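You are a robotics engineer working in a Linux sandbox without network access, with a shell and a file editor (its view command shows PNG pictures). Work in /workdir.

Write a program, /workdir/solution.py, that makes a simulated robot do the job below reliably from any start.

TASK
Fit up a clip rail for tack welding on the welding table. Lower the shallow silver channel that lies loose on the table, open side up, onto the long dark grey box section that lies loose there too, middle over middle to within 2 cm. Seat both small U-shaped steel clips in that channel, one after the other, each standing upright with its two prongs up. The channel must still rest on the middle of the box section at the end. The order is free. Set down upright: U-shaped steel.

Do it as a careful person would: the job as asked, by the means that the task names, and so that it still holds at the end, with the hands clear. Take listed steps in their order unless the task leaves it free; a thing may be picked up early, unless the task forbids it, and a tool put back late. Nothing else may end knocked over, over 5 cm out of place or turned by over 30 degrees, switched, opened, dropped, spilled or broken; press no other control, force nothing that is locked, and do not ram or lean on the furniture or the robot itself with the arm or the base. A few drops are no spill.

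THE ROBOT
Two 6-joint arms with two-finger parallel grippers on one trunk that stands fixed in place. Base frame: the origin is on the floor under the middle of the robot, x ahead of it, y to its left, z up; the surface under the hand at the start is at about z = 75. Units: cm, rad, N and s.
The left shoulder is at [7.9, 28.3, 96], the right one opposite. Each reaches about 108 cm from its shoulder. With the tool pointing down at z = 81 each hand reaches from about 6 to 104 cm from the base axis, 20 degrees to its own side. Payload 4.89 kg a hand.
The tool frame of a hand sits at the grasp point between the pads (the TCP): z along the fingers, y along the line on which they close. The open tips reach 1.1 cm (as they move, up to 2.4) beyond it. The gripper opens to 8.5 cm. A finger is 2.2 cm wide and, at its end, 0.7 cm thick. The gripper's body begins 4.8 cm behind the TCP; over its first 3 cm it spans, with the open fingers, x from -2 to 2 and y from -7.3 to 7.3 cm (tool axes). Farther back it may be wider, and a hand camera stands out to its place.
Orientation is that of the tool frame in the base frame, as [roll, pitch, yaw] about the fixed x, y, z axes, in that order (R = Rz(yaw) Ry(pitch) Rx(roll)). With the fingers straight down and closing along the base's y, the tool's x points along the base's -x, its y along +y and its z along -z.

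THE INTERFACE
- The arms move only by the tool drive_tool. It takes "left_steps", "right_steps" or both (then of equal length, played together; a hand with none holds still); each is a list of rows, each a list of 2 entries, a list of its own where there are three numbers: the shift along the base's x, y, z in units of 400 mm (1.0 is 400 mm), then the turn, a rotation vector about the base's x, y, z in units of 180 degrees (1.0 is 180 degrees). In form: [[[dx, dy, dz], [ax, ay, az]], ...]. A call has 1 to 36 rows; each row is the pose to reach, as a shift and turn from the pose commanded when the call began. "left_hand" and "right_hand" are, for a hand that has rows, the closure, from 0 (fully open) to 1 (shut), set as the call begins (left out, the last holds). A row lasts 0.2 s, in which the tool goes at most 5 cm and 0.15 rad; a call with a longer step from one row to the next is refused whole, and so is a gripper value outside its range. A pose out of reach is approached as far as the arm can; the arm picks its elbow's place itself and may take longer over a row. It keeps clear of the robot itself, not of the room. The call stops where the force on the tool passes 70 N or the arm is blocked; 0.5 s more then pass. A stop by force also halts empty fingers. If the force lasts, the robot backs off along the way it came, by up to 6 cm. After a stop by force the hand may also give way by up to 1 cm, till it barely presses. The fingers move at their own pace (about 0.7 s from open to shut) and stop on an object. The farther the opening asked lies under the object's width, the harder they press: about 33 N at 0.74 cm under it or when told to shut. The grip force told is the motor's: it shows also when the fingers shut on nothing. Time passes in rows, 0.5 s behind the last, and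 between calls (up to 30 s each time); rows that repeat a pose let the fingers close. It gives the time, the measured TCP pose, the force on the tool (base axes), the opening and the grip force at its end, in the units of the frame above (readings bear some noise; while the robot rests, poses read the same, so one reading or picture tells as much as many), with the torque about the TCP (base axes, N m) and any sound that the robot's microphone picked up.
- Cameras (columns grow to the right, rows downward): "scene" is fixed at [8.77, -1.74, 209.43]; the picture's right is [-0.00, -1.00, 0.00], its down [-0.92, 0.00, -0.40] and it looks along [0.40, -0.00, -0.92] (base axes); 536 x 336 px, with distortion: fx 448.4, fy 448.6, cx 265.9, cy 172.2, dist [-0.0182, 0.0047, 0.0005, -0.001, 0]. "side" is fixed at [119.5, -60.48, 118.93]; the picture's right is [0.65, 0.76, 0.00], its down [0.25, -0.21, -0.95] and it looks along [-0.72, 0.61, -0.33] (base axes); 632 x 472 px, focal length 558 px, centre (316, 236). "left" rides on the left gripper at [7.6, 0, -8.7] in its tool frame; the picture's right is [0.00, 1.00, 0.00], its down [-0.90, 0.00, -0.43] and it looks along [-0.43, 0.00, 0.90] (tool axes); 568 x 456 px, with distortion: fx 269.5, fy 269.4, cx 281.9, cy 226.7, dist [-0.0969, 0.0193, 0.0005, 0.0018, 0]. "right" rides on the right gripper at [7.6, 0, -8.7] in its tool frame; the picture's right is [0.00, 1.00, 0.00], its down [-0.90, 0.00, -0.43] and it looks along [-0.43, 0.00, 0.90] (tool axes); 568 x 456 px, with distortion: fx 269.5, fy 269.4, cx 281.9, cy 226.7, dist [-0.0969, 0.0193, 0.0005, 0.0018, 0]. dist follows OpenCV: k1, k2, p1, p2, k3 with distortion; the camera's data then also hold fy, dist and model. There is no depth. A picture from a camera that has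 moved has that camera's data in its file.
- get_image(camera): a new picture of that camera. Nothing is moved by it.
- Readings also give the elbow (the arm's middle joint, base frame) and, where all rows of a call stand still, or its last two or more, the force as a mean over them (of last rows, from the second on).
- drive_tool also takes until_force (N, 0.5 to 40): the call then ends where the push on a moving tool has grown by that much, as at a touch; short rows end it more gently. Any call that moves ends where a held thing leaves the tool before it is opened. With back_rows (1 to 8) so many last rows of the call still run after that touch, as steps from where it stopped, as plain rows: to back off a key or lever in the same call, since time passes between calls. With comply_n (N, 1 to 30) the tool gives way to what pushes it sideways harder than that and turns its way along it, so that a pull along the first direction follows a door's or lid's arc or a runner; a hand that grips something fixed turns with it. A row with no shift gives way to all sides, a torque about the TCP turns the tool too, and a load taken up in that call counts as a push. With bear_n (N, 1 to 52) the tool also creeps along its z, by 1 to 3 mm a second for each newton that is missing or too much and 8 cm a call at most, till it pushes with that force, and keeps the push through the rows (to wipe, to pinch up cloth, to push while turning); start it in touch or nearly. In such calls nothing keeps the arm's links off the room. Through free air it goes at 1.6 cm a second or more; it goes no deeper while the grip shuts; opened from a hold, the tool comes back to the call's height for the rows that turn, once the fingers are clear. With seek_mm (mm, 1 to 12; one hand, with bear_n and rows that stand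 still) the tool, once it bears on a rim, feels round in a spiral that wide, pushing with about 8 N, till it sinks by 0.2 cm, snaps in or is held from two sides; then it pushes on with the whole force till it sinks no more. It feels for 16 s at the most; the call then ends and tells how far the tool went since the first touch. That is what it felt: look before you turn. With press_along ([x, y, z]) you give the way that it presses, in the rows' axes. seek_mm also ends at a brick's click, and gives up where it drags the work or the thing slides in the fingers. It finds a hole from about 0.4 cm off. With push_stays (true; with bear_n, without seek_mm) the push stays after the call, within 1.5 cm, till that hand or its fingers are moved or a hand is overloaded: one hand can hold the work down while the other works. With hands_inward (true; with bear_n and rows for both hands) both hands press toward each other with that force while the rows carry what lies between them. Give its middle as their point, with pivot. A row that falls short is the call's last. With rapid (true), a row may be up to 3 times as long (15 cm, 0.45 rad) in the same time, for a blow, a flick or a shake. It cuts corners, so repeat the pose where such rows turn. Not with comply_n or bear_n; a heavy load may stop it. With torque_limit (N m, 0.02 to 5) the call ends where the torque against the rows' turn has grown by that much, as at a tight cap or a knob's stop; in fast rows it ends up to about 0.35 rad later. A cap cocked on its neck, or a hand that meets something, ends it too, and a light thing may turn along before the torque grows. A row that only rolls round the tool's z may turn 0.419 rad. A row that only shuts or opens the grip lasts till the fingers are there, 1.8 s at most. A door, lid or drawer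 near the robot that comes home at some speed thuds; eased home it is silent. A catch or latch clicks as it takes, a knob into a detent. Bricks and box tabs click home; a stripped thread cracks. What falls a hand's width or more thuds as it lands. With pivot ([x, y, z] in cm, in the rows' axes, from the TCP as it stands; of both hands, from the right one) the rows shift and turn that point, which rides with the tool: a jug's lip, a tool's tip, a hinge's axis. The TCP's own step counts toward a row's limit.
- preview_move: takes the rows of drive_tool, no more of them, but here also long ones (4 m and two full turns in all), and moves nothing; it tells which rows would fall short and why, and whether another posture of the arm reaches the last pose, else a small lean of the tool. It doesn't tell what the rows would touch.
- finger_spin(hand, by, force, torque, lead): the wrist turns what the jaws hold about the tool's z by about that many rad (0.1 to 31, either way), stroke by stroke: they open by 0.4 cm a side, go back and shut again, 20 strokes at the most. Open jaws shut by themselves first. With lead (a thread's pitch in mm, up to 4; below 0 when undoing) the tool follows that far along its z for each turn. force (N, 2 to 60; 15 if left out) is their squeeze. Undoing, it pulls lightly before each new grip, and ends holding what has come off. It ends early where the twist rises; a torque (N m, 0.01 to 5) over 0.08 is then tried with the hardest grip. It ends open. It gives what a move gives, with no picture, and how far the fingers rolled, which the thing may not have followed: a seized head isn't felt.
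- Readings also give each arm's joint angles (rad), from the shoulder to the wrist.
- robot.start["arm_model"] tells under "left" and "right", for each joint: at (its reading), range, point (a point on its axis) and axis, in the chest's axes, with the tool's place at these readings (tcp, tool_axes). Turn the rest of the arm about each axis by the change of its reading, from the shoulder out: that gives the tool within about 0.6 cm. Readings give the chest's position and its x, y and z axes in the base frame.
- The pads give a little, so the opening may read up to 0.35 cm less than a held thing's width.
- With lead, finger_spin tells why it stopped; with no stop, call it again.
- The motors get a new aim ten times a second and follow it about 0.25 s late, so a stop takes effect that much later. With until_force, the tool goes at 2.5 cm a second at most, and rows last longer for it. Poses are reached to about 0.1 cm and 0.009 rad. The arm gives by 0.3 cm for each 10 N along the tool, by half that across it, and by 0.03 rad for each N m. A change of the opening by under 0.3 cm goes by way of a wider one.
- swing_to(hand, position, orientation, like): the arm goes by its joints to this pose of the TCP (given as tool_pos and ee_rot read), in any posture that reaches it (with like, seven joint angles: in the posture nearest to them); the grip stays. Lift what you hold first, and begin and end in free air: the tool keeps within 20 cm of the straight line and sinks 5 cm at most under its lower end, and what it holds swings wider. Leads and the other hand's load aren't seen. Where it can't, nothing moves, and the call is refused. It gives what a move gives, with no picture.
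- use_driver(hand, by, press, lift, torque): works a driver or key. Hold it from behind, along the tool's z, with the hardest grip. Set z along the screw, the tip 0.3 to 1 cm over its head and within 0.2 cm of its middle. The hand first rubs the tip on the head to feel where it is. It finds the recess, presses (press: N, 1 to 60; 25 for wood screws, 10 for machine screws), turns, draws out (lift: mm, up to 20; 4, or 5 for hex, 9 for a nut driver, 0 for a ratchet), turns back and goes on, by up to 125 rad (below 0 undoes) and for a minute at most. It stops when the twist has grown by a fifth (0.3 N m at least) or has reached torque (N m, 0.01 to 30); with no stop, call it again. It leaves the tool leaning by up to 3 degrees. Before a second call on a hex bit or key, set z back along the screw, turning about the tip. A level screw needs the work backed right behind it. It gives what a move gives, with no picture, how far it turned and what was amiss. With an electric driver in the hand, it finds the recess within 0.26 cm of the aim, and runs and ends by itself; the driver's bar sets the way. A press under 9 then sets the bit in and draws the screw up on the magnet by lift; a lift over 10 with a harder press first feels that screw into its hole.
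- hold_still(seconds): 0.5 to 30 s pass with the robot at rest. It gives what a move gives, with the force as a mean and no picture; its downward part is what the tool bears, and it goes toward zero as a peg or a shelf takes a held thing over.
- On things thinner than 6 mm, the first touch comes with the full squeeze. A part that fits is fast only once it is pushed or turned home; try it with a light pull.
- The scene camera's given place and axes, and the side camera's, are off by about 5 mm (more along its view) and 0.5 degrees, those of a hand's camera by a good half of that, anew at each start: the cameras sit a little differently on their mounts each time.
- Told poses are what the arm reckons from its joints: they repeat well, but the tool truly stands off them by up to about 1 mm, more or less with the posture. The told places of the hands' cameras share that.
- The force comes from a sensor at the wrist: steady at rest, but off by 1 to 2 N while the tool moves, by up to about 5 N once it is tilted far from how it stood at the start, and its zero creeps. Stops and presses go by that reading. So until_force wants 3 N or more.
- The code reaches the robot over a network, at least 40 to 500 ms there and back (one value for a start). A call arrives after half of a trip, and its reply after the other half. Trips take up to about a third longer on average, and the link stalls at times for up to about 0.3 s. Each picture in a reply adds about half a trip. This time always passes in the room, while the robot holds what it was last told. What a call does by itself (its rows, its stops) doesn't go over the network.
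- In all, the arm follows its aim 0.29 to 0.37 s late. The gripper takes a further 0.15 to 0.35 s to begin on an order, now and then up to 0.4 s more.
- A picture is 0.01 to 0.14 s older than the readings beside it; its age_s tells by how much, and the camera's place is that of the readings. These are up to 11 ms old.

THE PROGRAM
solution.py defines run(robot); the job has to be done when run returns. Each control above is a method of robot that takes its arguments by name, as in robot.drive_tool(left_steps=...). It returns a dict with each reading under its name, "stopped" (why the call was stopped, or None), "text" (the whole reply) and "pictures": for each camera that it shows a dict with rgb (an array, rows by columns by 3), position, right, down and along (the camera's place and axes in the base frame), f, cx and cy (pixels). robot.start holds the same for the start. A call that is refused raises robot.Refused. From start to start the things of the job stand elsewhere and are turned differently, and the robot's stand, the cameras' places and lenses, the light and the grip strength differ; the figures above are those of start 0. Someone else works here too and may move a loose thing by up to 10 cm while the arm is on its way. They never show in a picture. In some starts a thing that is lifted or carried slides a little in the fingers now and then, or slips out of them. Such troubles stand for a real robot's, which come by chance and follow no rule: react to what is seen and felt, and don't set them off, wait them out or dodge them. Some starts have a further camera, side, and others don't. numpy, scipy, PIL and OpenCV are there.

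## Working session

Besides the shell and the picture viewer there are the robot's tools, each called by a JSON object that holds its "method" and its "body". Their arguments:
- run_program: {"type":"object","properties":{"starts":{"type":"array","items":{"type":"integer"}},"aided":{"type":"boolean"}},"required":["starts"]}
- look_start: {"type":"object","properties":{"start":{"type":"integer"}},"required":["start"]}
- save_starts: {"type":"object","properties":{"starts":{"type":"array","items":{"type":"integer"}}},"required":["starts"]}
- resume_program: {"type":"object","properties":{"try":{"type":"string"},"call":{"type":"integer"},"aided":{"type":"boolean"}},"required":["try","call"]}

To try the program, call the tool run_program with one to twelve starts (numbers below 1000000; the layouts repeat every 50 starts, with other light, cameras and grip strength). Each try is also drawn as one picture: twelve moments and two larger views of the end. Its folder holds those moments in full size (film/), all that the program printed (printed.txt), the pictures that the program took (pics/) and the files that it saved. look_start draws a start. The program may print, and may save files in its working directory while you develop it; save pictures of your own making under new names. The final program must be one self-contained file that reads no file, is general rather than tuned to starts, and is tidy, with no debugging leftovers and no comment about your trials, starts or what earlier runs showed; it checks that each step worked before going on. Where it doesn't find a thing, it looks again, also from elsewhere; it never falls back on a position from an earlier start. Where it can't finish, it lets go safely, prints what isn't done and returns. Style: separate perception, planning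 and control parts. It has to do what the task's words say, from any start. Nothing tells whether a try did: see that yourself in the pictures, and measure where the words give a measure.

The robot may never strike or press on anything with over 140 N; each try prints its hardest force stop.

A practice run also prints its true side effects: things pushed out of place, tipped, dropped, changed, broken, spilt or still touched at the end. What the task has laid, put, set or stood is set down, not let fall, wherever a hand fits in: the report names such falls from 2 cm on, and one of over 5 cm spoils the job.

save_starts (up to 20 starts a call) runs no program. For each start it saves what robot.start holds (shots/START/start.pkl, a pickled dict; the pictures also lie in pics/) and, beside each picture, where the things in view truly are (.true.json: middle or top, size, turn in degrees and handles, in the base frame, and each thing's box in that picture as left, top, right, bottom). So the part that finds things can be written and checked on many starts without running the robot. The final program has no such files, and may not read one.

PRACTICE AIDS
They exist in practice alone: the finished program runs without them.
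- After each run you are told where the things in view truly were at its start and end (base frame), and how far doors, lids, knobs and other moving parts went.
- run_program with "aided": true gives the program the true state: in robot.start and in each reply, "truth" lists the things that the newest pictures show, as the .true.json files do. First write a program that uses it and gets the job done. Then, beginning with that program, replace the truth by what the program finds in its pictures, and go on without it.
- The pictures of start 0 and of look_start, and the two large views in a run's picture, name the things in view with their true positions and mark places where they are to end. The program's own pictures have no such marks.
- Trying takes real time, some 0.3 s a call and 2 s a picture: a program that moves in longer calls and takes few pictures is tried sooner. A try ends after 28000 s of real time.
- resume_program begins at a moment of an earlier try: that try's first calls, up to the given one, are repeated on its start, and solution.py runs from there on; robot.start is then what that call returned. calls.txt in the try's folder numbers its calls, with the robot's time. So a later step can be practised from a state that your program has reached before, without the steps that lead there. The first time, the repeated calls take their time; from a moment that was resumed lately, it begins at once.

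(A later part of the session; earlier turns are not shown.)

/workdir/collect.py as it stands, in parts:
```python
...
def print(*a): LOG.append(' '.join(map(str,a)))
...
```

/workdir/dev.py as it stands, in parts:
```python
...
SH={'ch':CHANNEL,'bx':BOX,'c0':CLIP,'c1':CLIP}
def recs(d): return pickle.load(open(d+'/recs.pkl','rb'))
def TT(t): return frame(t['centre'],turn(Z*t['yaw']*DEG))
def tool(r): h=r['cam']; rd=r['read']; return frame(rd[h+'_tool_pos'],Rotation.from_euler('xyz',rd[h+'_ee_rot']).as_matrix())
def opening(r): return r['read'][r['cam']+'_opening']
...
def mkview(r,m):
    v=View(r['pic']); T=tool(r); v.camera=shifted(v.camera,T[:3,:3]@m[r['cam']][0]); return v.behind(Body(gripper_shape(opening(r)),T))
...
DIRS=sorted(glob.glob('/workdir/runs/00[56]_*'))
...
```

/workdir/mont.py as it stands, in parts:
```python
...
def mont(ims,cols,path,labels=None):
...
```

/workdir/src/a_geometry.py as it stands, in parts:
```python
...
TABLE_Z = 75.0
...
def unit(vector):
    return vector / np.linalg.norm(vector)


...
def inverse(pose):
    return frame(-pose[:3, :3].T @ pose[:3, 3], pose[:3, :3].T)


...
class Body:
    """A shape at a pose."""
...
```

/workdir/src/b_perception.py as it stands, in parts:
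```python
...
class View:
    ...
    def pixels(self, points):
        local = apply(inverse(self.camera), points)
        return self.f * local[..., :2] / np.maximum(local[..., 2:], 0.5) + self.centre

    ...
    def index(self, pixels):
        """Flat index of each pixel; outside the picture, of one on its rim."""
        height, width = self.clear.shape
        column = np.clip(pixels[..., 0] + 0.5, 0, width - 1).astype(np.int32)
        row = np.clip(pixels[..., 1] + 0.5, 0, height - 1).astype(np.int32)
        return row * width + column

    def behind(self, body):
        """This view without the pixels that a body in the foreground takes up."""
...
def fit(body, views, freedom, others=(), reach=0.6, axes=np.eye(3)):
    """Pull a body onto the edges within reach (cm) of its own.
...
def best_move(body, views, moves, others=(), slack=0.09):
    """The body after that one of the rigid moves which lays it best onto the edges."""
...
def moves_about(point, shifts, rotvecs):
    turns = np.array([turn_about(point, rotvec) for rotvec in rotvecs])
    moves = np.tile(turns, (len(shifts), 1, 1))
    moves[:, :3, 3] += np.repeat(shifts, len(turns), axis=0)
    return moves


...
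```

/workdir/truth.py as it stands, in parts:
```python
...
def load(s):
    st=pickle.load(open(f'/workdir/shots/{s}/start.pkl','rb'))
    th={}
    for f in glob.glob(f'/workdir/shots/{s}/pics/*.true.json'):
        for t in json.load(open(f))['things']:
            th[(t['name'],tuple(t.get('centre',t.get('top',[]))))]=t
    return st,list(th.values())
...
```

```bash
cd /workdir && cat collect.py && cat dev.py && cat t_track.py && cat t_survey.py && cat reach.py
```

```text
import pickle
LOG=[]
def print(*a): LOG.append(' '.join(map(str,a)))
def Dreach(h,T):
    sg=SIDE[h]
    z=T[:3,2]; W=T[:3,3]-24.2*z-[6,42*sg,96]
    r=np.sqrt(W[0]**2+W[1]**2-13.4**2); psi=np.arctan2(W[1],W[0])-np.arctan2(-13.4*sg,r)
    u=np.array([np.cos(psi),np.sin(psi),0]);a=np.array([-u[1],u[0],0])
    j=np.cross(z,a); j/=np.linalg.norm(j)
    return np.hypot(r-10*j@u,W[2]-10*j[2])
def twist(T): return heading(np.cross(T[:3,1],Z))
class C:
    def __init__(s,robot):
        s.r=robot; s.last=robot.start; s.n=0; s.th={}; s.take(robot.start); s.recs=[]; s.held=None
    def take(s,rep):
        if 'left_tool_pos' in rep: s.last=rep
        s.seen=[]
        cl=[t for t in rep.get('truth') or [] if 'spacer' in t['name']]
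        for t in rep.get('truth') or []:
            if 'channel' in t['name']: s.th['ch']=t; s.seen.append('ch')
            if 'box sec' in t['name']: s.th['bx']=t; s.seen.append('bx')
        if len(cl)==2: s.th['c0'],s.th['c1']=cl; s.seen+=['c0','c1']
        elif cl: print('only one clip in truth')
        return rep
    def T(s,k): t=s.th[k]; return frame(t['centre'],turn(Z*t['yaw']*DEG))
    def pose(s,h): return frame(s.last[h+'_tool_pos'],Rotation.from_euler('xyz',s.last[h+'_ee_rot']).as_matrix())
    def move(s,goals,open_=None,step=4.5,hold=0,tag='',**kw):
        d={};n=1
        for h,T in goals.items():
            T0=s.pose(h); dt=twist(T)-twist(T0)
            rest=rotvec_of(turn(-Z*dt)@T[:3,:3]@T0[:3,:3].T)
            d[h]=(T[:3,3]-T0[:3,3],dt,rest)
            n=max(n,int(np.ceil(max(np.linalg.norm(d[h][0])/step,np.hypot(dt,np.linalg.norm(rest))/0.135))))
        n=min(n,36-hold)
        for h in d:
            kw[h+'_steps']=[[(d[h][0]*f/40).tolist(),(rotvec_of(turn(Z*d[h][1]*f)@turn(d[h][2]*f))/np.pi).tolist()] for f in list(np.arange(1,n+1)/n)+[1]*hold]
            if open_ is not None: kw[h+'_hand']=float(np.clip(1-open_/8.5,0,1))
        rep=s.take(s.r.drive_tool(**kw))
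        if rep['stopped'] and 'as was asked' not in rep['stopped']: print('STOP',tag,rep['stopped'])
        if s.held:
            h,k=s.held; rel=inverse(s.pose(h))@s.T(k)
            print('  ',tag,rep['time'],k,rel[:3,3].round(1),s.th[k]['tilt'],rep[h+'_opening'],rep[h+'_grip_force'],'z',s.th[k]['foot_top_z'][0])
        return rep
    def pic(s,c,tag=''):
        rep=s.take(s.r.get_image(camera=c))
        s.recs.append(dict(pic=rep['pictures'][c],cam=c,truth=dict(s.th),tag=tag,read={k:v for k,v in s.last.items() if k not in('pictures','truth')}))
def down(p,yaw=0,tilt=0): return frame(p,turn(Z*yaw)@turn(-Y*tilt)@TOOL_DOWN)
def run(robot):
    c=C(robot)
    try: go(c)
    finally: pickle.dump(c.recs,open('recs.pkl','wb')); open('log.txt','w').write('\n'.join(LOG)+'\n')
def go(c):
    park={h:down([48,50*SIDE[h],104]) for h in HANDS}
    for i,(x,y,t) in enumerate([(56,34,0),(58,15,0),(80,17,10)]):
        c.move({h:down([x,y*SIDE[h],104],0,t*DEG) for h in HANDS},hold=1)
        for h in HANDS: c.pic(h,'survey')
    def use(h):
        o='left' if h=='right' else 'right'
        if np.linalg.norm(c.pose(o)[:3,3]-park[o][:3,3])>1: c.move({o:park[o]})
    for attempt in range(3):
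        T=c.T('ch'); B=c.T('bx'); q=T[:3,3]; h='left' if q[1]+0.3*B[1,3]>0 else 'right'; use(h); sg=SIDE[h]
        yaw=wrap(heading(T[:3,0])+sg*np.pi/2,np.pi)-sg*np.pi/2
        take=down([q[0],q[1],q[2]+1.65],yaw); w=6; off=0
        if Dreach(h,take)>80:
            out=turn(Z*yaw)@Y*sg; foot=q-1.85*out-0.8*Z; w=2; off=1.85
            for roll in range(0,46,5):
                take=shifted(turn_about(foot,np.cross(out,Z)*roll*DEG)@down(foot+2.87*Z,yaw),Z*max(0,1.5*np.sin(roll*DEG)-0.2))
                if Dreach(h,take)<80.5: break
            print('roll',roll)
        c.move({h:take@frame([0,0,-12])},open_=8.5,hold=1); c.pic(h,'hover ch')
        c.move({h:take@frame([0,0,-3])},open_=w,hold=1); c.pic(h,'near ch')
        if np.linalg.norm(c.T('ch')[:3,3]-q)>0.5: print('MOVED near'); c.move({h:take@frame([0,0,-12])}); continue
        c.move({h:take},until_force=6,step=0.5)
        if np.linalg.norm(c.T('ch')[:3,3]-q)>0.5: print('MOVED down'); c.move({h:take@frame([0,0,-12])}); continue
        c.held=(h,'ch'); c.move({h:c.pose(h)},open_=0,tag='shut')
        up=shifted(take,Z*(84.5-take[2,3])); c.move({h:up},step=2,tag='lift')
        y2=yaw+wrap(heading(B[:3,0])-yaw,np.pi)
        y3=y2+sg*np.pi/2
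        c.move({h:down(B[:3,3]+7.5*Z+turn(Z*y3)@X*1,y3)},step=3,hold=1,tag='stage'); c.pic(h,'stage ch')
        if np.linalg.norm(c.T('bx')[:3,3]-B[:3,3])>0.5: print('BOX MOVED'); B=c.T('bx'); y2=y2+wrap(heading(B[:3,0])-y2,np.pi)
        put=down(B[:3,3]+7.5*Z-turn(Z*y2)@Y*sg*off,y2)
        c.move({h:put},step=3,hold=1,tag='over'); c.pic(h,'over ch')
        ok=c.last[h+'_opening']>0.15
        if ok: c.move({h:shifted(put,-4*Z)},step=0.3,until_force=5,tag='touch')
        c.move({h:c.pose(h)},open_=w,tag='open'); c.held=None
        c.move({h:shifted(put,12*Z)},hold=1); c.pic(h,'placed ch')
        if np.linalg.norm(c.T('ch')[:3,3]-c.T('bx')[:3,3]-2.8*Z)<1: break
        print('channel not placed',c.th['ch'])
        if c.th['ch']['tilt']>5:
            q=c.T('ch')[:3,3]
            for y in (-1.2,0,1.2): c.move({h:down(q+20*Z+[-5,0,0],y)},open_=8.5,hold=1); c.pic(h,'fallen ch')
            return
    for k,slot in (('c0',4),('c1',-4)):
      for attempt in range(3):
        T=c.T(k); q=T[:3,3]; H=c.T('ch')
        h=min(HANDS,key=lambda h:max(Dreach(h,down(q)),Dreach(h,down(H[:3,3])))); use(h)
        yaw=wrap(heading(T[:3,0]),np.pi); take=down(q+0.5*Z,yaw)
        c.move({h:take@frame([0,0,-12])},open_=8.5,hold=1); c.pic(h,'hover '+k)
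        c.move({h:take@frame([0,0,-4.8])},open_=6,hold=1); c.pic(h,'near '+k)
        if np.linalg.norm(c.T(k)[:3,3]-q)>0.5: print('MOVED near',k); c.move({h:take@frame([0,0,-12])}); continue
        c.move({h:take},until_force=6,step=0.5)
        if np.linalg.norm(c.T(k)[:3,3]-q)>0.5: print('MOVED down',k); c.move({h:take@frame([0,0,-12])}); continue
        c.held=(h,k); c.move({h:c.pose(h)},open_=0,tag='shut')
        c.move({h:shifted(take,7*Z)},step=2,tag='lift')
        put=down(H[:3,3]+slot*H[:3,0]+5.2*Z,wrap(heading(H[:3,1]),np.pi))
        c.move({h:put},step=3,hold=1,tag='over'); c.pic(h,'over '+k)
        if np.linalg.norm(c.T('ch')[:3,3]-H[:3,3])>0.5: print('RAIL MOVED')
        ok=c.last[h+'_opening']>1
        if ok:
            c.move({h:shifted(put,-3.6*Z)},step=0.3,until_force=5,tag='touch')
        c.move({h:c.pose(h)},open_=5.6,tag='open'); c.held=None
        c.move({h:shifted(put,8*Z)},hold=1); c.pic(h,'placed '+k)
        if abs(c.T(k)[2,3]-81.4)<0.15: break
        print('clip not placed',c.th[k])
        if c.th[k]['tilt']>5:
            q=c.T(k)[:3,3]
            for y in (-1.2,0,1.2): c.move({h:down(q+12*Z+[1,1,0],y)},open_=8.5,hold=1); c.pic(h,'fallen '+k)
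            break
import pickle,glob,time,sys
from mont import mont
exec(open('/workdir/src/a_geometry.py').read()+open('/workdir/src/b_perception.py').read())
SH={'ch':CHANNEL,'bx':BOX,'c0':CLIP,'c1':CLIP}
def recs(d): return pickle.load(open(d+'/recs.pkl','rb'))
def TT(t): return frame(t['centre'],turn(Z*t['yaw']*DEG))
def tool(r): h=r['cam']; rd=r['read']; return frame(rd[h+'_tool_pos'],Rotation.from_euler('xyz',rd[h+'_ee_rot']).as_matrix())
def opening(r): return r['read'][r['cam']+'_opening']
def mounts(R): return {h:mount_error([(View(r['pic']),tool(r)) for r in R[:6] if r['cam']==h],8.5) for h in HANDS}
def mkview(r,m):
    v=View(r['pic']); T=tool(r); v.camera=shifted(v.camera,T[:3,:3]@m[r['cam']][0]); return v.behind(Body(gripper_shape(opening(r)),T))
def draw(v,im,b,col,sc=1,off=(0,0),others=()):
    for p in v.pixels(v.edges_of(b,others)[0]):
        q=(p+0.5-off)*sc-0.5
        if abs(q).max()<5000: cv2.circle(im,tuple(np.rint(q*16).astype(int)),12 if sc>1 else 6,col,-1,cv2.LINE_AA,4)
DIRS=sorted(glob.glob('/workdir/runs/00[56]_*'))
np.set_printoptions(suppress=True,linewidth=200)
from dev import *
import collections
MM=pickle.load(open('mounts.pkl','rb')); rng=np.random.default_rng(0)
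S=collections.defaultdict(list)
def ends(s): 
    e=Shape(s.slabs,[e for e in s.edges if e[0,0]==e[1,0]]); return e
EN={BOX:ends(BOX),CHANNEL:ends(CHANNEL)}
for d in DIRS[int(sys.argv[1])::2]:
    for r in recs(d)[6:]:
        a,k=r['tag'].split(); tr=r['truth']
        if any(t['tilt']>3 for t in tr.values()): continue
        B={n:Body(SH[n],TT(tr[n])) for n in SH}; v0=mkview(r,MM[d])
        if a in('hover','near'): ks=[k]
        elif a=='stage': ks=['bx']
        elif a=='over': ks=['ch','bx'] if k!='ch' else []
        else: ks=list({'bx','ch',k})
        for n in ks:
            if np.linalg.norm(B[n].centre[:2]-tool(r)[:2,3])>9: continue
            oth=[B[m] for m in B if m!=n]; v=v0.without(oth) if n[1] in '01' else v0
            b=Body(SH[n],shifted(turn_about(B[n].centre,Z*rng.normal()*0.3/max(SH[n].size))@B[n].pose,np.r_[rng.normal(size=2)*0.18,0]))
            m=track(b,[v],oth); fs=[]
            for _ in range(4):
                an=rng.uniform(0,7); f=Body(SH[n],shifted(turn_about(b.centre,Z*rng.normal()*0.2*rng.integers(2))@b.pose,turn(Z*an)@X*rng.uniform(1.5,7)))
                f=track(f,[v],oth)
                if mismatch(f,B[n])>1 and (n[1] in '01' or abs(apply(inverse(B[n].pose),f.centre)[1])>0.7): fs.append(f.score)
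            if m.score<0.26 or mismatch(m,B[n])>0.45: print(d[-7:],r['tag'],n,round(m.score,2),apply(inverse(B[n].pose),m.centre).round(2))
            es=rate(Body(EN[SH[n]],m.pose),[v],oth).score if SH[n] in EN else 0
            S[a+' '+('ch' if k=='ch' else 'cl')+' '+('cl' if n[1] in '01' else n)].append((m.score,mismatch(m,B[n]),max(fs+[0]),m.length,es))
pickle.dump(dict(S),open(f'/tmp/S{sys.argv[1]}.pkl','wb'))
from dev import *
import resource
MM=pickle.load(open('mounts.pkl','rb'))
for d in DIRS[int(sys.argv[1])::2]:
    R=recs(d); t=time.time(); V=[mkview(r,MM[d]) for r in R[:6]]; tr=R[5]['truth']
    vol=EdgeVolume(V,(30,-58,75),(120,58,79.4)); o=[]
    for name,s,step,n,keys in (('bx',BOX,2,8,['bx']),('ch',CHANNEL,2.5,8,['ch']),('cl',CLIP,11.25,30,['c0','c1'])):
        c=vol.search(s,headings(np.eye(3),step*DEG),(75,75),n)
        m=[(fit(b,V,ON_LEVEL),i) for i,b in enumerate(c)]; m.sort(key=lambda a:-a[0].score)
        T=[Body(s,TT(tr[k])) for k in keys]
        for b in T:
            g=[(x,i) for x,i in m if mismatch(x,b)<1.5]
            o.append(f'{name} {g[0][0].score:.2f} e{mismatch(g[0][0],b):.2f} #{g[0][1]}' if g else name+' MISSED')
        f=[x for x,i in m if all(mismatch(x,b)>=1.5 for b in T)][0]
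        o.append(f'(f {f.score:.2f} d{min(np.linalg.norm(f.centre-b.centre) for b in T):.0f})')
    print(d[-7:],' '.join(o),f'{time.time()-t:.0f}s',flush=True)
print(resource.getrusage(0).ru_maxrss/1e3)
from ctl0 import *
from truth import load
def D(h,p,R):
    sg=1 if h=='left' else -1
    z=R[:,2]; W=np.array(p)-24.2*z-[6,42*sg,96]
    r=np.sqrt(W[0]**2+W[1]**2-13.4**2); psi=np.arctan2(W[1],W[0])-np.arctan2(-13.4*sg,r)
    u=np.array([np.cos(psi),np.sin(psi),0]);a=np.array([-u[1],u[0],0])
    j=np.cross(z,a); j/=np.linalg.norm(j)
    return np.hypot(r-10*j@u,W[2]-10*j[2])
if __name__=='__main__':
  for s in range(36):
    st,th=load(s); c=[t for t in th if 'channel' in t['name']][0]['centre']
    h='left' if c[1]>0 else 'right'; sg=1 if h=='left' else -1
    if D(h,[c[0],c[1],77.4],DOWN)<80.5: continue
    o=[]
    for lean in (0,15,30):
        for tilt in range(0,50):
            R=ry(-np.radians(tilt))@rx(-sg*np.radians(lean))@DOWN
            if D(h,np.array([c[0]-1.85,c[1],75.4])-2.4*R[:,2],R)<80.5: break
        for t2 in range(0,50):
            R=ry(-np.radians(t2))@rx(-sg*np.radians(lean))@DOWN
            if D(h,np.array([c[0],c[1],75.4])-2.2*R[:,2],R)<80.5: break
        o.append((lean,tilt,t2))
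    print(s,c,o)
```

```bash
cd /workdir && cat truth.py mont.py && OMP_NUM_THREADS=1 python3 -c "
from truth import load
import pprint
st,th=load(3)
print([k for k in st])
pprint.pprint(st['arm_model'],width=200)
print(st['chest position'],st['chest axes'],st['left_tool_pos'],st['left_joint angles'])
for t in th: print(t)
for s in range(0,36,3):
    st,th=load(s); print(st['chest position'],st['left_tool_pos'],st['left_ee_rot'],st['right_tool_pos'],st['right_ee_rot'])
"
```

```text
import json,glob,pickle
def load(s):
    st=pickle.load(open(f'/workdir/shots/{s}/start.pkl','rb'))
    th={}
    for f in glob.glob(f'/workdir/shots/{s}/pics/*.true.json'):
        for t in json.load(open(f))['things']:
            th[(t['name'],tuple(t.get('centre',t.get('top',[]))))]=t
    return st,list(th.values())
if __name__=='__main__':
    for s in range(36):
        st,th=load(s)
        print(s,list(st['pictures']),st['left_tool_pos'],st['right_tool_pos'],st['chest position'],st['pictures']['scene']['position'],st['pictures']['scene']['rgb'].shape,st['pictures']['left']['rgb'].shape,st['pictures']['left']['f'])
        for t in th:
            if 'size' in t: print('    ',t['name'],t.get('centre'),t['size'],t['yaw'],t['tilt'])
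import cv2,numpy as np
def mont(ims,cols,path,labels=None):
    h=max(i.shape[0] for i in ims); w=max(i.shape[1] for i in ims)
    rows=(len(ims)+cols-1)//cols
    o=np.zeros((rows*h,cols*w,3),np.uint8)
    for k,i in enumerate(ims):
        if i.ndim==2: i=np.dstack([i]*3)
        i=np.ascontiguousarray(i).copy()
        if labels: cv2.putText(i,str(labels[k]),(4,16),0,0.55,(255,255,0),1,cv2.LINE_AA)
        o[k//cols*h:k//cols*h+i.shape[0],k%cols*w:k%cols*w+i.shape[1]]=i
    cv2.imwrite(path,o[...,::-1])
['stopped', 'text', 'time', 'left_tool_pos', 'left_ee_rot', 'left_contact_force', 'left_ft_torque', 'left_opening', 'left_grip_force', 'left_joint angles', 'left_elbow', 'right_tool_pos', 'right_ee_rot', 'right_contact_force', 'right_ft_torque', 'right_opening', 'right_grip_force', 'right_joint angles', 'right_elbow', 'chest position', 'chest axes', 'pictures', 'arm_model']
{'left': {'at': [0.27751, 0.28309, 0.0, 1.48074, 1.7654, 1.57045, 0.27576],
          'axis': [[0.0, 0.0, -1.0], [0.2739, 0.9618, 0.0], [0.0, 0.0, 0.0], [0.2739, 0.9618, 0.0], [-0.2739, -0.9618, 0.0], [0.9618, -0.2739, 0.0015], [-0.0014, 0.0007, 1.0]],
          'point': [[6.0, 42.0, 0.0], [2.22, 28.73, 0.0], [2.22, 28.73, 0.0], [17.22, 38.08, 40.81], [54.22, 27.54, 33.29], [50.75, 15.32, 33.29], [60.38, 12.58, 23.3]],
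          'range': [[-2.96706, 2.96706], [-1.65806, 1.95477], [0.0, 0.0], [0.03491, 2.86234], [-1.15192, 4.76475], [-2.96706, 2.96706], [-3.05433, 3.05433]],
          'slides': [False, False, False, False, False, False, False],
          'tcp': [60.4, 12.57, 9.1],
          'tool_axes': [[-1.0, 0.0017, -0.0014], [0.0017, 1.0, -0.0007], [0.0014, -0.0007, -1.0]]},
 'right': {'at': [-0.27908, 0.06021, 0.0, 1.89386, 1.9532, 1.56975, -0.27995],
           'axis': [[0.0, 0.0, 1.0], [0.2754, 0.9613, 0.0], [0.0, 0.0, 0.0], [0.2754, 0.9613, 0.0], [-0.2754, -0.9613, 0.0], [-0.9613, 0.2754, 0.0008], [-0.0004, 0.0013, -1.0]],
           'point': [[6.0, -42.0, 0.0], [9.8, -28.73, 0.0], [9.8, -28.73, 0.0], [8.65, -42.03, 42.42], [43.6, -52.05, 27.77], [47.1, -39.84, 27.77], [56.71, -42.58, 17.76]],
           'range': [[-2.96706, 2.96706], [-1.65806, 1.95477], [0.0, 0.0], [0.03491, 2.86234], [-1.15192, 4.76475], [-2.96706, 2.96706], [-3.05433, 3.05433]],
           'slides': [False, False, False, False, False, False, False],
           'tcp': [56.7, -42.56, 3.55],
           'tool_axes': [[-1.0, -0.001, 0.0004], [-0.001, 1.0, 0.0013], [-0.0004, 0.0013, -1.0]]}}
[-0.01, -0.01, 96.01] [[1.0, -0.0002, 0.0], [0.0002, 1.0, 0.0], [0.0, 0.0, 1.0]] [60.38, 12.55, 105.1] [0.278, 0.283, 0.0, 1.48, 1.765, 1.571, 0.276]
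{'name': '240 mm steel channel', 'centre': [99.5, -26.3, 75.8], 'size': [24.0, 4.0, 1.6], 'yaw': -90.0, 'tilt': 0, 'foot_top_z': [75.0, 76.6], 'box': [50, 333, 93, 343]}
{'name': '300 mm box section offcut', 'centre': [72.3, -19.4, 77.0], 'size': [30.0, 4.0, 4.0], 'yaw': 142.0, 'tilt': 0, 'foot_top_z': [75.0, 79.0], 'box': [43, 150, 139, 307]}
{'name': 'u-shaped spacer', 'centre': [49.4, 4.7, 77.1], 'size': [1.8, 4.4, 4.2], 'yaw': -123.0, 'tilt': 0, 'foot_top_z': [75.0, 79.2], 'box': [198, 46, 235, 92]}
{'name': 'u-shaped spacer', 'centre': [50.8, -16.9, 77.1], 'size': [1.8, 4.4, 4.2], 'yaw': 157.0, 'tilt': 0, 'foot_top_z': [75.0, 79.2], 'box': [27, 72, 86, 107]}
{'name': 'tube handle', 'centre': [78.3, -48.6, 76.4], 'size': [27.9, 15.6, 3.5], 'yaw': -148.0, 'tilt': 0, 'foot_top_z': [74.6, 78.2], 'box': [-12, 257, 23, 313]}
[0.01, 0.01, 96.0] [70.13, 37.29, 98.93] [3.141, 0.0, 3.142] [54.29, -13.93, 105.82] [3.14, 0.0, -3.141]
[-0.01, -0.01, 96.01] [60.38, 12.55, 105.1] [-3.142, 0.001, 3.14] [56.67, -42.58, 99.54] [3.14, 0.0, -3.141]
[-0.01, 0.01, 96.01] [73.07, 33.73, 98.26] [3.141, 0.0, 3.138] [68.78, -37.27, 103.97] [-3.14, 0.002, 3.142]
[-0.01, -0.0, 96.0] [54.88, 11.32, 103.47] [3.141, 0.0, 3.141] [59.25, -33.09, 97.33] [3.141, 0.0, -3.142]
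[-0.02, -0.0, 96.0] [51.68, 21.73, 102.29] [3.142, 0.0, 3.141] [56.79, -21.76, 98.82] [-3.142, 0.0, 3.14]
[0.0, 0.01, 95.99] [58.88, 24.71, 102.62] [-3.141, -0.002, 3.138] [65.13, -27.99, 100.62] [3.141, 0.0, 3.142]
[-0.01, -0.01, 95.99] [56.87, 33.24, 105.67] [3.141, -0.002, 3.14] [59.57, -18.16, 102.55] [3.141, 0.0, -3.142]
[-0.01, 0.01, 95.98] [69.94, 25.57, 97.61] [-3.141, 0.0, 3.14] [64.83, -34.59, 107.38] [-3.141, 0.0, -3.14]
[-0.02, 0.01, 95.98] [68.04, 23.78, 99.91] [-3.141, 0.0, -3.141] [57.02, -35.5, 103.33] [-3.141, 0.0, 3.141]
[-0.02, 0.0, 96.01] [58.46, 12.07, 107.66] [-3.142, 0.0, 3.142] [51.26, -36.83, 102.81] [3.141, 0.0, -3.141]
[-0.01, -0.01, 96.0] [68.63, 24.1, 98.1] [-3.141, 0.0, -3.142] [62.36, -32.97, 98.75] [3.141, -0.001, -3.141]
[-0.02, -0.01, 96.0] [56.18, 19.11, 96.99] [-3.142, 0.0, 3.141] [72.93, -34.78, 99.52] [-3.138, 0.002, 3.14]
```

View /workdir/start0/pics/000_side.png

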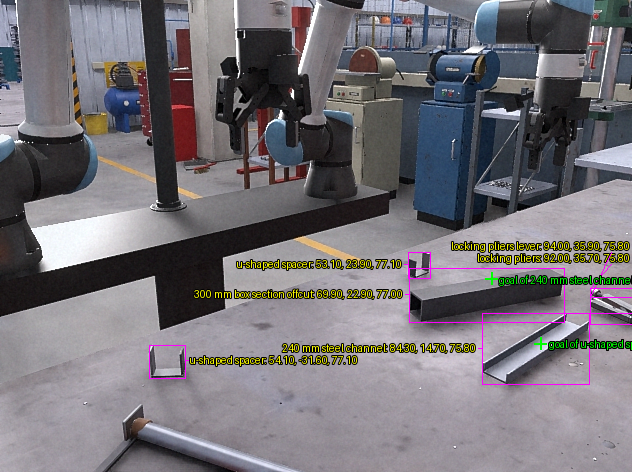

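```bash
cd /workdir && ls runs/006_start10; for s in 006_start10 006_start11 006_start15 006_start20 006_start33; do echo == $s; cut -c1-110 runs/$s/log.txt | grep -v -e ' shut ' -e ' open '; done; head -30 runs/006_start10/calls.txt | cut -c1-150; cat runs/006_start10/printed.txt | head
```

```text
calls.txt
film
film.png
log.txt
pics
printed.txt
recs.pkl
solution.py
== 006_start10
   lift 27.2 ch [-0.   0.   1.7] 0 4.0 33.9 z 82.0
   stage 30.6 ch [-0.1 -0.1  1.7] 0 4.0 33.5 z 81.9
   over 35.0 ch [0.  0.  1.7] 0 4.0 33.9 z 81.9
   touch 39.2 ch [-0.  -0.   1.7] 0 4.0 33.8 z 79.0
   lift 56.6 c0 [ 0.  -0.   0.9] 0 4.39 33.6 z 81.5
   over 59.9 c0 [-0.  -0.   1.2] 1 4.39 33.0 z 81.8
   touch 63.6 c0 [-0.  -0.1  1.2] 1 4.39 33.7 z 79.3
   lift 80.4 c1 [-0.  -0.1  0.5] 0 4.39 33.8 z 82.0
   over 82.7 c1 [ 0.  -0.1  0.5] 0 4.39 33.6 z 82.4
   touch 86.8 c1 [ 0.1 -0.1  0.5] 0 4.39 33.6 z 79.3
== 006_start11
roll 5
MOVED near
roll 20
   lift 32.8 ch [-0.1  1.8  2.5] 19 0.29 34.3 z 81.1
   stage 38.9 ch [0.  1.9 2.5] 1 0.32 34.5 z 81.0
   over 42.5 ch [-0.1  1.9  2.6] 2 0.32 34.8 z 81.0
   touch 45.5 ch [-0.   1.8  2.5] 0 0.29 34.7 z 79.0
   lift 59.5 c0 [-0.  -0.   0.5] 0 4.4 39.0 z 82.0
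   over 62.7 c0 [-0.   0.   0.5] 0 4.4 38.1 z 82.4
   touch 66.3 c0 [ 0.  -0.   0.5] 0 4.4 39.0 z 79.3
   lift 84.3 c1 [0.1 0.1 0.5] 0 4.4 39.0 z 81.9
   over 87.2 c1 [ 0.1 -0.   0.6] 0 4.4 39.1 z 82.3
   touch 90.7 c1 [ 0.1 -0.   0.6] 0 4.4 38.4 z 79.3
== 006_start15
roll 15
   lift 19.9 ch [ 0.1 -1.8  2.2] 15 0.29 35.9 z 81.5
   stage 25.2 ch [ 0.  -1.8  2.5] 1 0.29 35.3 z 81.2
   over 28.6 ch [ 0.1 -1.8  2.5] 1 0.29 36.0 z 81.0
   touch 31.5 ch [ 0.  -1.8  2.4] 0 0.29 35.6 z 79.0
   lift 49.0 c0 [-0.1  0.1  0.6] 1 4.4 39.8 z 81.8
   over 52.5 c0 [0.1 0.1 0.6] 0 4.4 40.3 z 82.4
   touch 55.8 c0 [0.1 0.1 0.6] 0 4.4 39.3 z 79.3
   lift 72.8 c1 [-0.  -0.   0.5] 0 4.4 39.7 z 82.0
STOP over stopped in row 9 (right hand): the held thing left the tool; the commanded pose is now the measured 
   over 75.0 c1 [ -2.4 -11.5   8. ] 0 0.0 31.8 z 75.0
clip not placed {'name': 'u-shaped spacer', 'centre': [55.6, -11.6, 77.1], 'size': [1.8, 4.4, 4.2], 'yaw': -34
   lift 88.7 c1 [-0.  -0.1  0.8] 0 4.4 39.8 z 81.7
   over 91.0 c1 [-0.  -0.   0.7] 0 4.4 39.4 z 82.2
   touch 94.4 c1 [-0.   0.   0.7] 0 4.4 39.6 z 79.3
== 006_start20
roll 30
   lift 21.0 ch [ 0.  -1.7  3. ] 20 0.36 28.7 z 80.9
   stage 26.7 ch [-0.  -1.8  2.9] 6 0.32 28.2 z 80.6
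   over 30.2 ch [ 0.1 -1.8  2.9] 6 0.32 28.7 z 80.5
   touch 33.0 ch [ 0.1 -1.9  2.8] 0 0.27 28.5 z 79.0
   lift 50.5 c0 [-0.   0.1  1.8] 2 4.44 28.7 z 80.6
STOP over stopped in row 8 (left hand): the held thing left the tool; the commanded pose is now the measured o
   over 52.6 c0 [-6.6  8.3  7.6] 0 0.0 27.0 z 75.0
clip not placed {'name': 'u-shaped spacer', 'centre': [54.1, 36.2, 77.1], 'size': [1.8, 4.4, 4.2], 'yaw': 73.0
   lift 72.8 c0 [0.1 0.1 1.8] 2 4.4 32.5 z 80.6
STOP over stopped in row 7 (left hand): the held thing left the tool; the commanded pose is now the measured o
   over 74.8 c0 [-5.8  9.3  7.5] 0 0.0 26.7 z 75.0
clip not placed {'name': 'u-shaped spacer', 'centre': [54.1, 33.7, 77.1], 'size': [1.8, 4.4, 4.2], 'yaw': 65.0
   lift 93.9 c0 [0.  0.1 0.5] 0 4.4 32.9 z 82.0
   over 98.8 c0 [-0.  -0.   0.8] 0 4.4 33.1 z 82.1
   touch 102.1 c0 [-0.1 -0.   0.8] 0 4.4 32.6 z 79.3
   lift 120.8 c1 [0.1 0.  0.5] 0 4.4 32.4 z 82.0
   over 126.0 c1 [-0.  -0.   0.6] 0 4.4 33.6 z 82.3
   touch 129.3 c1 [ 0.  -0.   0.6] 0 4.4 33.0 z 79.3
== 006_start33
MOVED near
   lift 24.4 ch [ 0.  -0.1  1.6] 1 4.0 26.8 z 81.9
   stage 29.6 ch [ 0.1 -0.   2.4] 0 4.0 26.8 z 81.3
   over 33.1 ch [ 0.1 -0.1  2.4] 0 4.0 26.9 z 81.2
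   touch 36.0 ch [ 0.  -0.   2.4] 0 4.0 27.0 z 79.0
   lift 54.0 c0 [0.  0.  0.5] 0 4.39 26.7 z 81.9
   over 57.1 c0 [-0.   0.1  0.5] 1 4.39 26.6 z 82.3
   touch 60.5 c0 [-0.1  0.   0.5] 0 4.39 26.6 z 79.3
   lift 73.8 c1 [ 0.1 -0.   0.6] 1 4.39 26.7 z 81.9
STOP over stopped in row 8 (right hand): the held thing left the tool; the commanded pose is now the measured 
   over 75.9 c1 [12.4  1.2  7.7] 0 0.0 20.2 z 75.0
clip not placed {'name': 'u-shaped spacer', 'centre': [56.9, -22.0, 77.1], 'size': [1.8, 4.4, 4.2], 'yaw': -16
   lift 89.8 c1 [ 0.1 -0.   0.5] 0 4.39 26.8 z 82.0
   over 92.5 c1 [0.  0.1 0.7] 0 4.39 26.3 z 82.2
   touch 95.7 c1 [0.1 0.1 0.7] 0 4.39 26.4 z 79.3
1 1.9 s drive_tool
2 2.4 s get_image
3 3.0 s get_image
4 5.5 s drive_tool
5 5.9 s get_image
6 6.5 s get_image
7 9.0 s drive_tool
8 9.4 s get_image
9 10.1 s get_image
10 13.6 s drive_tool
11 17.3 s drive_tool
12 17.7 s get_image
13 19.8 s drive_tool
14 20.2 s get_image
15 22.7 s drive_tool
16 25.3 s drive_tool
17 27.2 s drive_tool
18 30.6 s drive_tool
19 31.1 s get_image
20 35.0 s drive_tool
21 35.4 s get_image
22 39.2 s drive_tool
23 40.9 s drive_tool
24 43.0 s drive_tool
25 43.4 s get_image
26 46.1 s drive_tool
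27 46.5 s get_image
28 48.4 s drive_tool
29 48.8 s get_image
30 52.1 s drive_tool
```

```bash
cd /workdir && cat > t_held.py <<'EOF'
from dev import *
MM=pickle.load(open('mounts.pkl','rb')); rng=np.random.default_rng(0)
def fit_held(body, view, tool):
    x, y, _ = tool[:3, :3].T
    down = unit(y * y[2] - Z)
    shifts = [a * np.cross(y, down) + b * down for a in np.linspace(-0.8, 0.8, 17) for b in np.linspace(-0.3, 2.4, 28)]
    body = best_move(body, [view], moves_about(body.centre, shifts, [0 * Z]), slack=0.05)
    return fit(body, [view], np.array([1,0.1,1,0,0.03,0]), reach=0.15, axes=tool[:3, :3])
for d in DIRS:
    o=[]
    for r in recs(d)[6:]:
        a,k=r['tag'].split(); tr=r['truth']
        if a!='over' or opening(r)<1: continue
        T=tool(r); B=Body(SH[k],TT(tr[k])); v=mkview(r,MM[d])
        rel=inverse(T)@B.pose; g=rel.copy(); g[:3,3]=[rng.normal()*0.25,0,0.5 if k!='ch' else 1.65]
        m=fit_held(Body(SH[k],T@g),v,T)
        o.append(f'{k} {m.score:.2f} z{rel[2,3]:.1f} e{(m.centre-B.centre)@T[:3,0]:.2f},{(m.centre-B.centre)@T[:3,2]:.2f}')
    print(d[-7:],' | '.join(o))
EOF
OMP_NUM_THREADS=1 python3 t_held.py
```

```text
_start1 ch 0.25 z1.7 e0.64,0.24 | c0 0.42 z1.3 e-0.27,0.40 | c1 0.36 z1.3 e-0.31,0.55
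_start3 
_start4 c1 0.43 z3.1 e-0.14,0.13
_start9 c0 0.36 z1.3 e-0.36,1.14
start10 ch 0.23 z1.7 e-0.59,0.18 | c0 0.40 z1.2 e-0.37,0.32 | c1 0.49 z0.5 e-0.39,0.34
start11 c0 0.45 z0.5 e0.62,-0.65 | c1 0.35 z0.6 e-0.47,0.36
start15 c0 0.29 z0.6 e0.81,1.64 | c1 0.29 z0.7 e-0.36,0.27
start19 ch 0.27 z1.5 e-0.51,0.70 | c0 0.47 z0.5 e-0.24,0.40 | c1 0.45 z0.5 e-0.33,0.34
_start2 c0 0.40 z0.5 e-0.35,0.53 | c1 0.39 z0.5 e-0.18,0.38
start20 c0 0.27 z0.8 e0.32,-0.42 | c1 0.47 z0.6 e-0.19,0.27
start28 ch 0.28 z1.7 e1.05,0.03 | c0 0.51 z0.5 e-0.30,0.40 | c1 0.43 z0.5 e-0.38,0.47
start33 ch 0.28 z2.4 e-0.84,-0.08 | c0 0.42 z0.6 e-0.31,0.24 | c1 0.49 z0.7 e-0.20,0.17
start34 c0 0.29 z0.4 e-0.31,0.34 | c1 0.29 z0.5 e-0.39,0.36
_start6 c0 0.37 z0.5 e-0.29,0.41 | c1 0.33 z0.6 e-0.26,0.51
_start7 ch 0.25 z1.7 e-0.71,0.73 | c0 0.44 z0.5 e-0.20,0.39 | c1 0.46 z0.5 e-0.17,0.23
_start8 ch 0.29 z1.7 e-0.04,-0.04 | c0 0.42 z0.5 e-0.37,0.62 | c1 0.41 z0.5 e-0.38,0.43
```

```bash
cd /workdir && cat > t_clutter.py <<'EOF'
from dev import *
MM=pickle.load(open('mounts.pkl','rb'))
ims=[];lab=[]
for d in DIRS:
    R=recs(d); V=[mkview(r,MM[d]) for r in R[:6]]; tr=R[5]['truth']
    B=[Body(SH[n],TT(tr[n])) for n in SH]
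    grid=np.stack(np.meshgrid(np.arange(25,125),np.arange(-65,65),[TABLE_Z+1],indexing='ij'),-1)[:,:,0]
    tot=np.zeros(grid.shape[:2]); n=tot.copy()
    for v in V:
        for b in B: v=v.behind(b)
        k=v.index(v.pixels(grid)); c=v.clear.ravel()[k]
        e=cv2.blur((v.strength>0.75)*v.clear.astype(np.float32),(19,19))*19
        tot+=c*np.minimum(e.ravel()[k],1); n+=c
    m=(tot+0.01)/(n+0.01)
    im=np.dstack([m*255,m*255,m*255*(m<0.6)]).astype(np.uint8)
    ims.append(cv2.resize(im[::-1,::-1],None,fx=2,fy=2,interpolation=cv2.INTER_NEAREST)); lab.append(d[-7:])
mont(ims,4,'v/clutter.png',lab)
EOF
OMP_NUM_THREADS=1 python3 t_clutter.py
```

```text
(no output)
```

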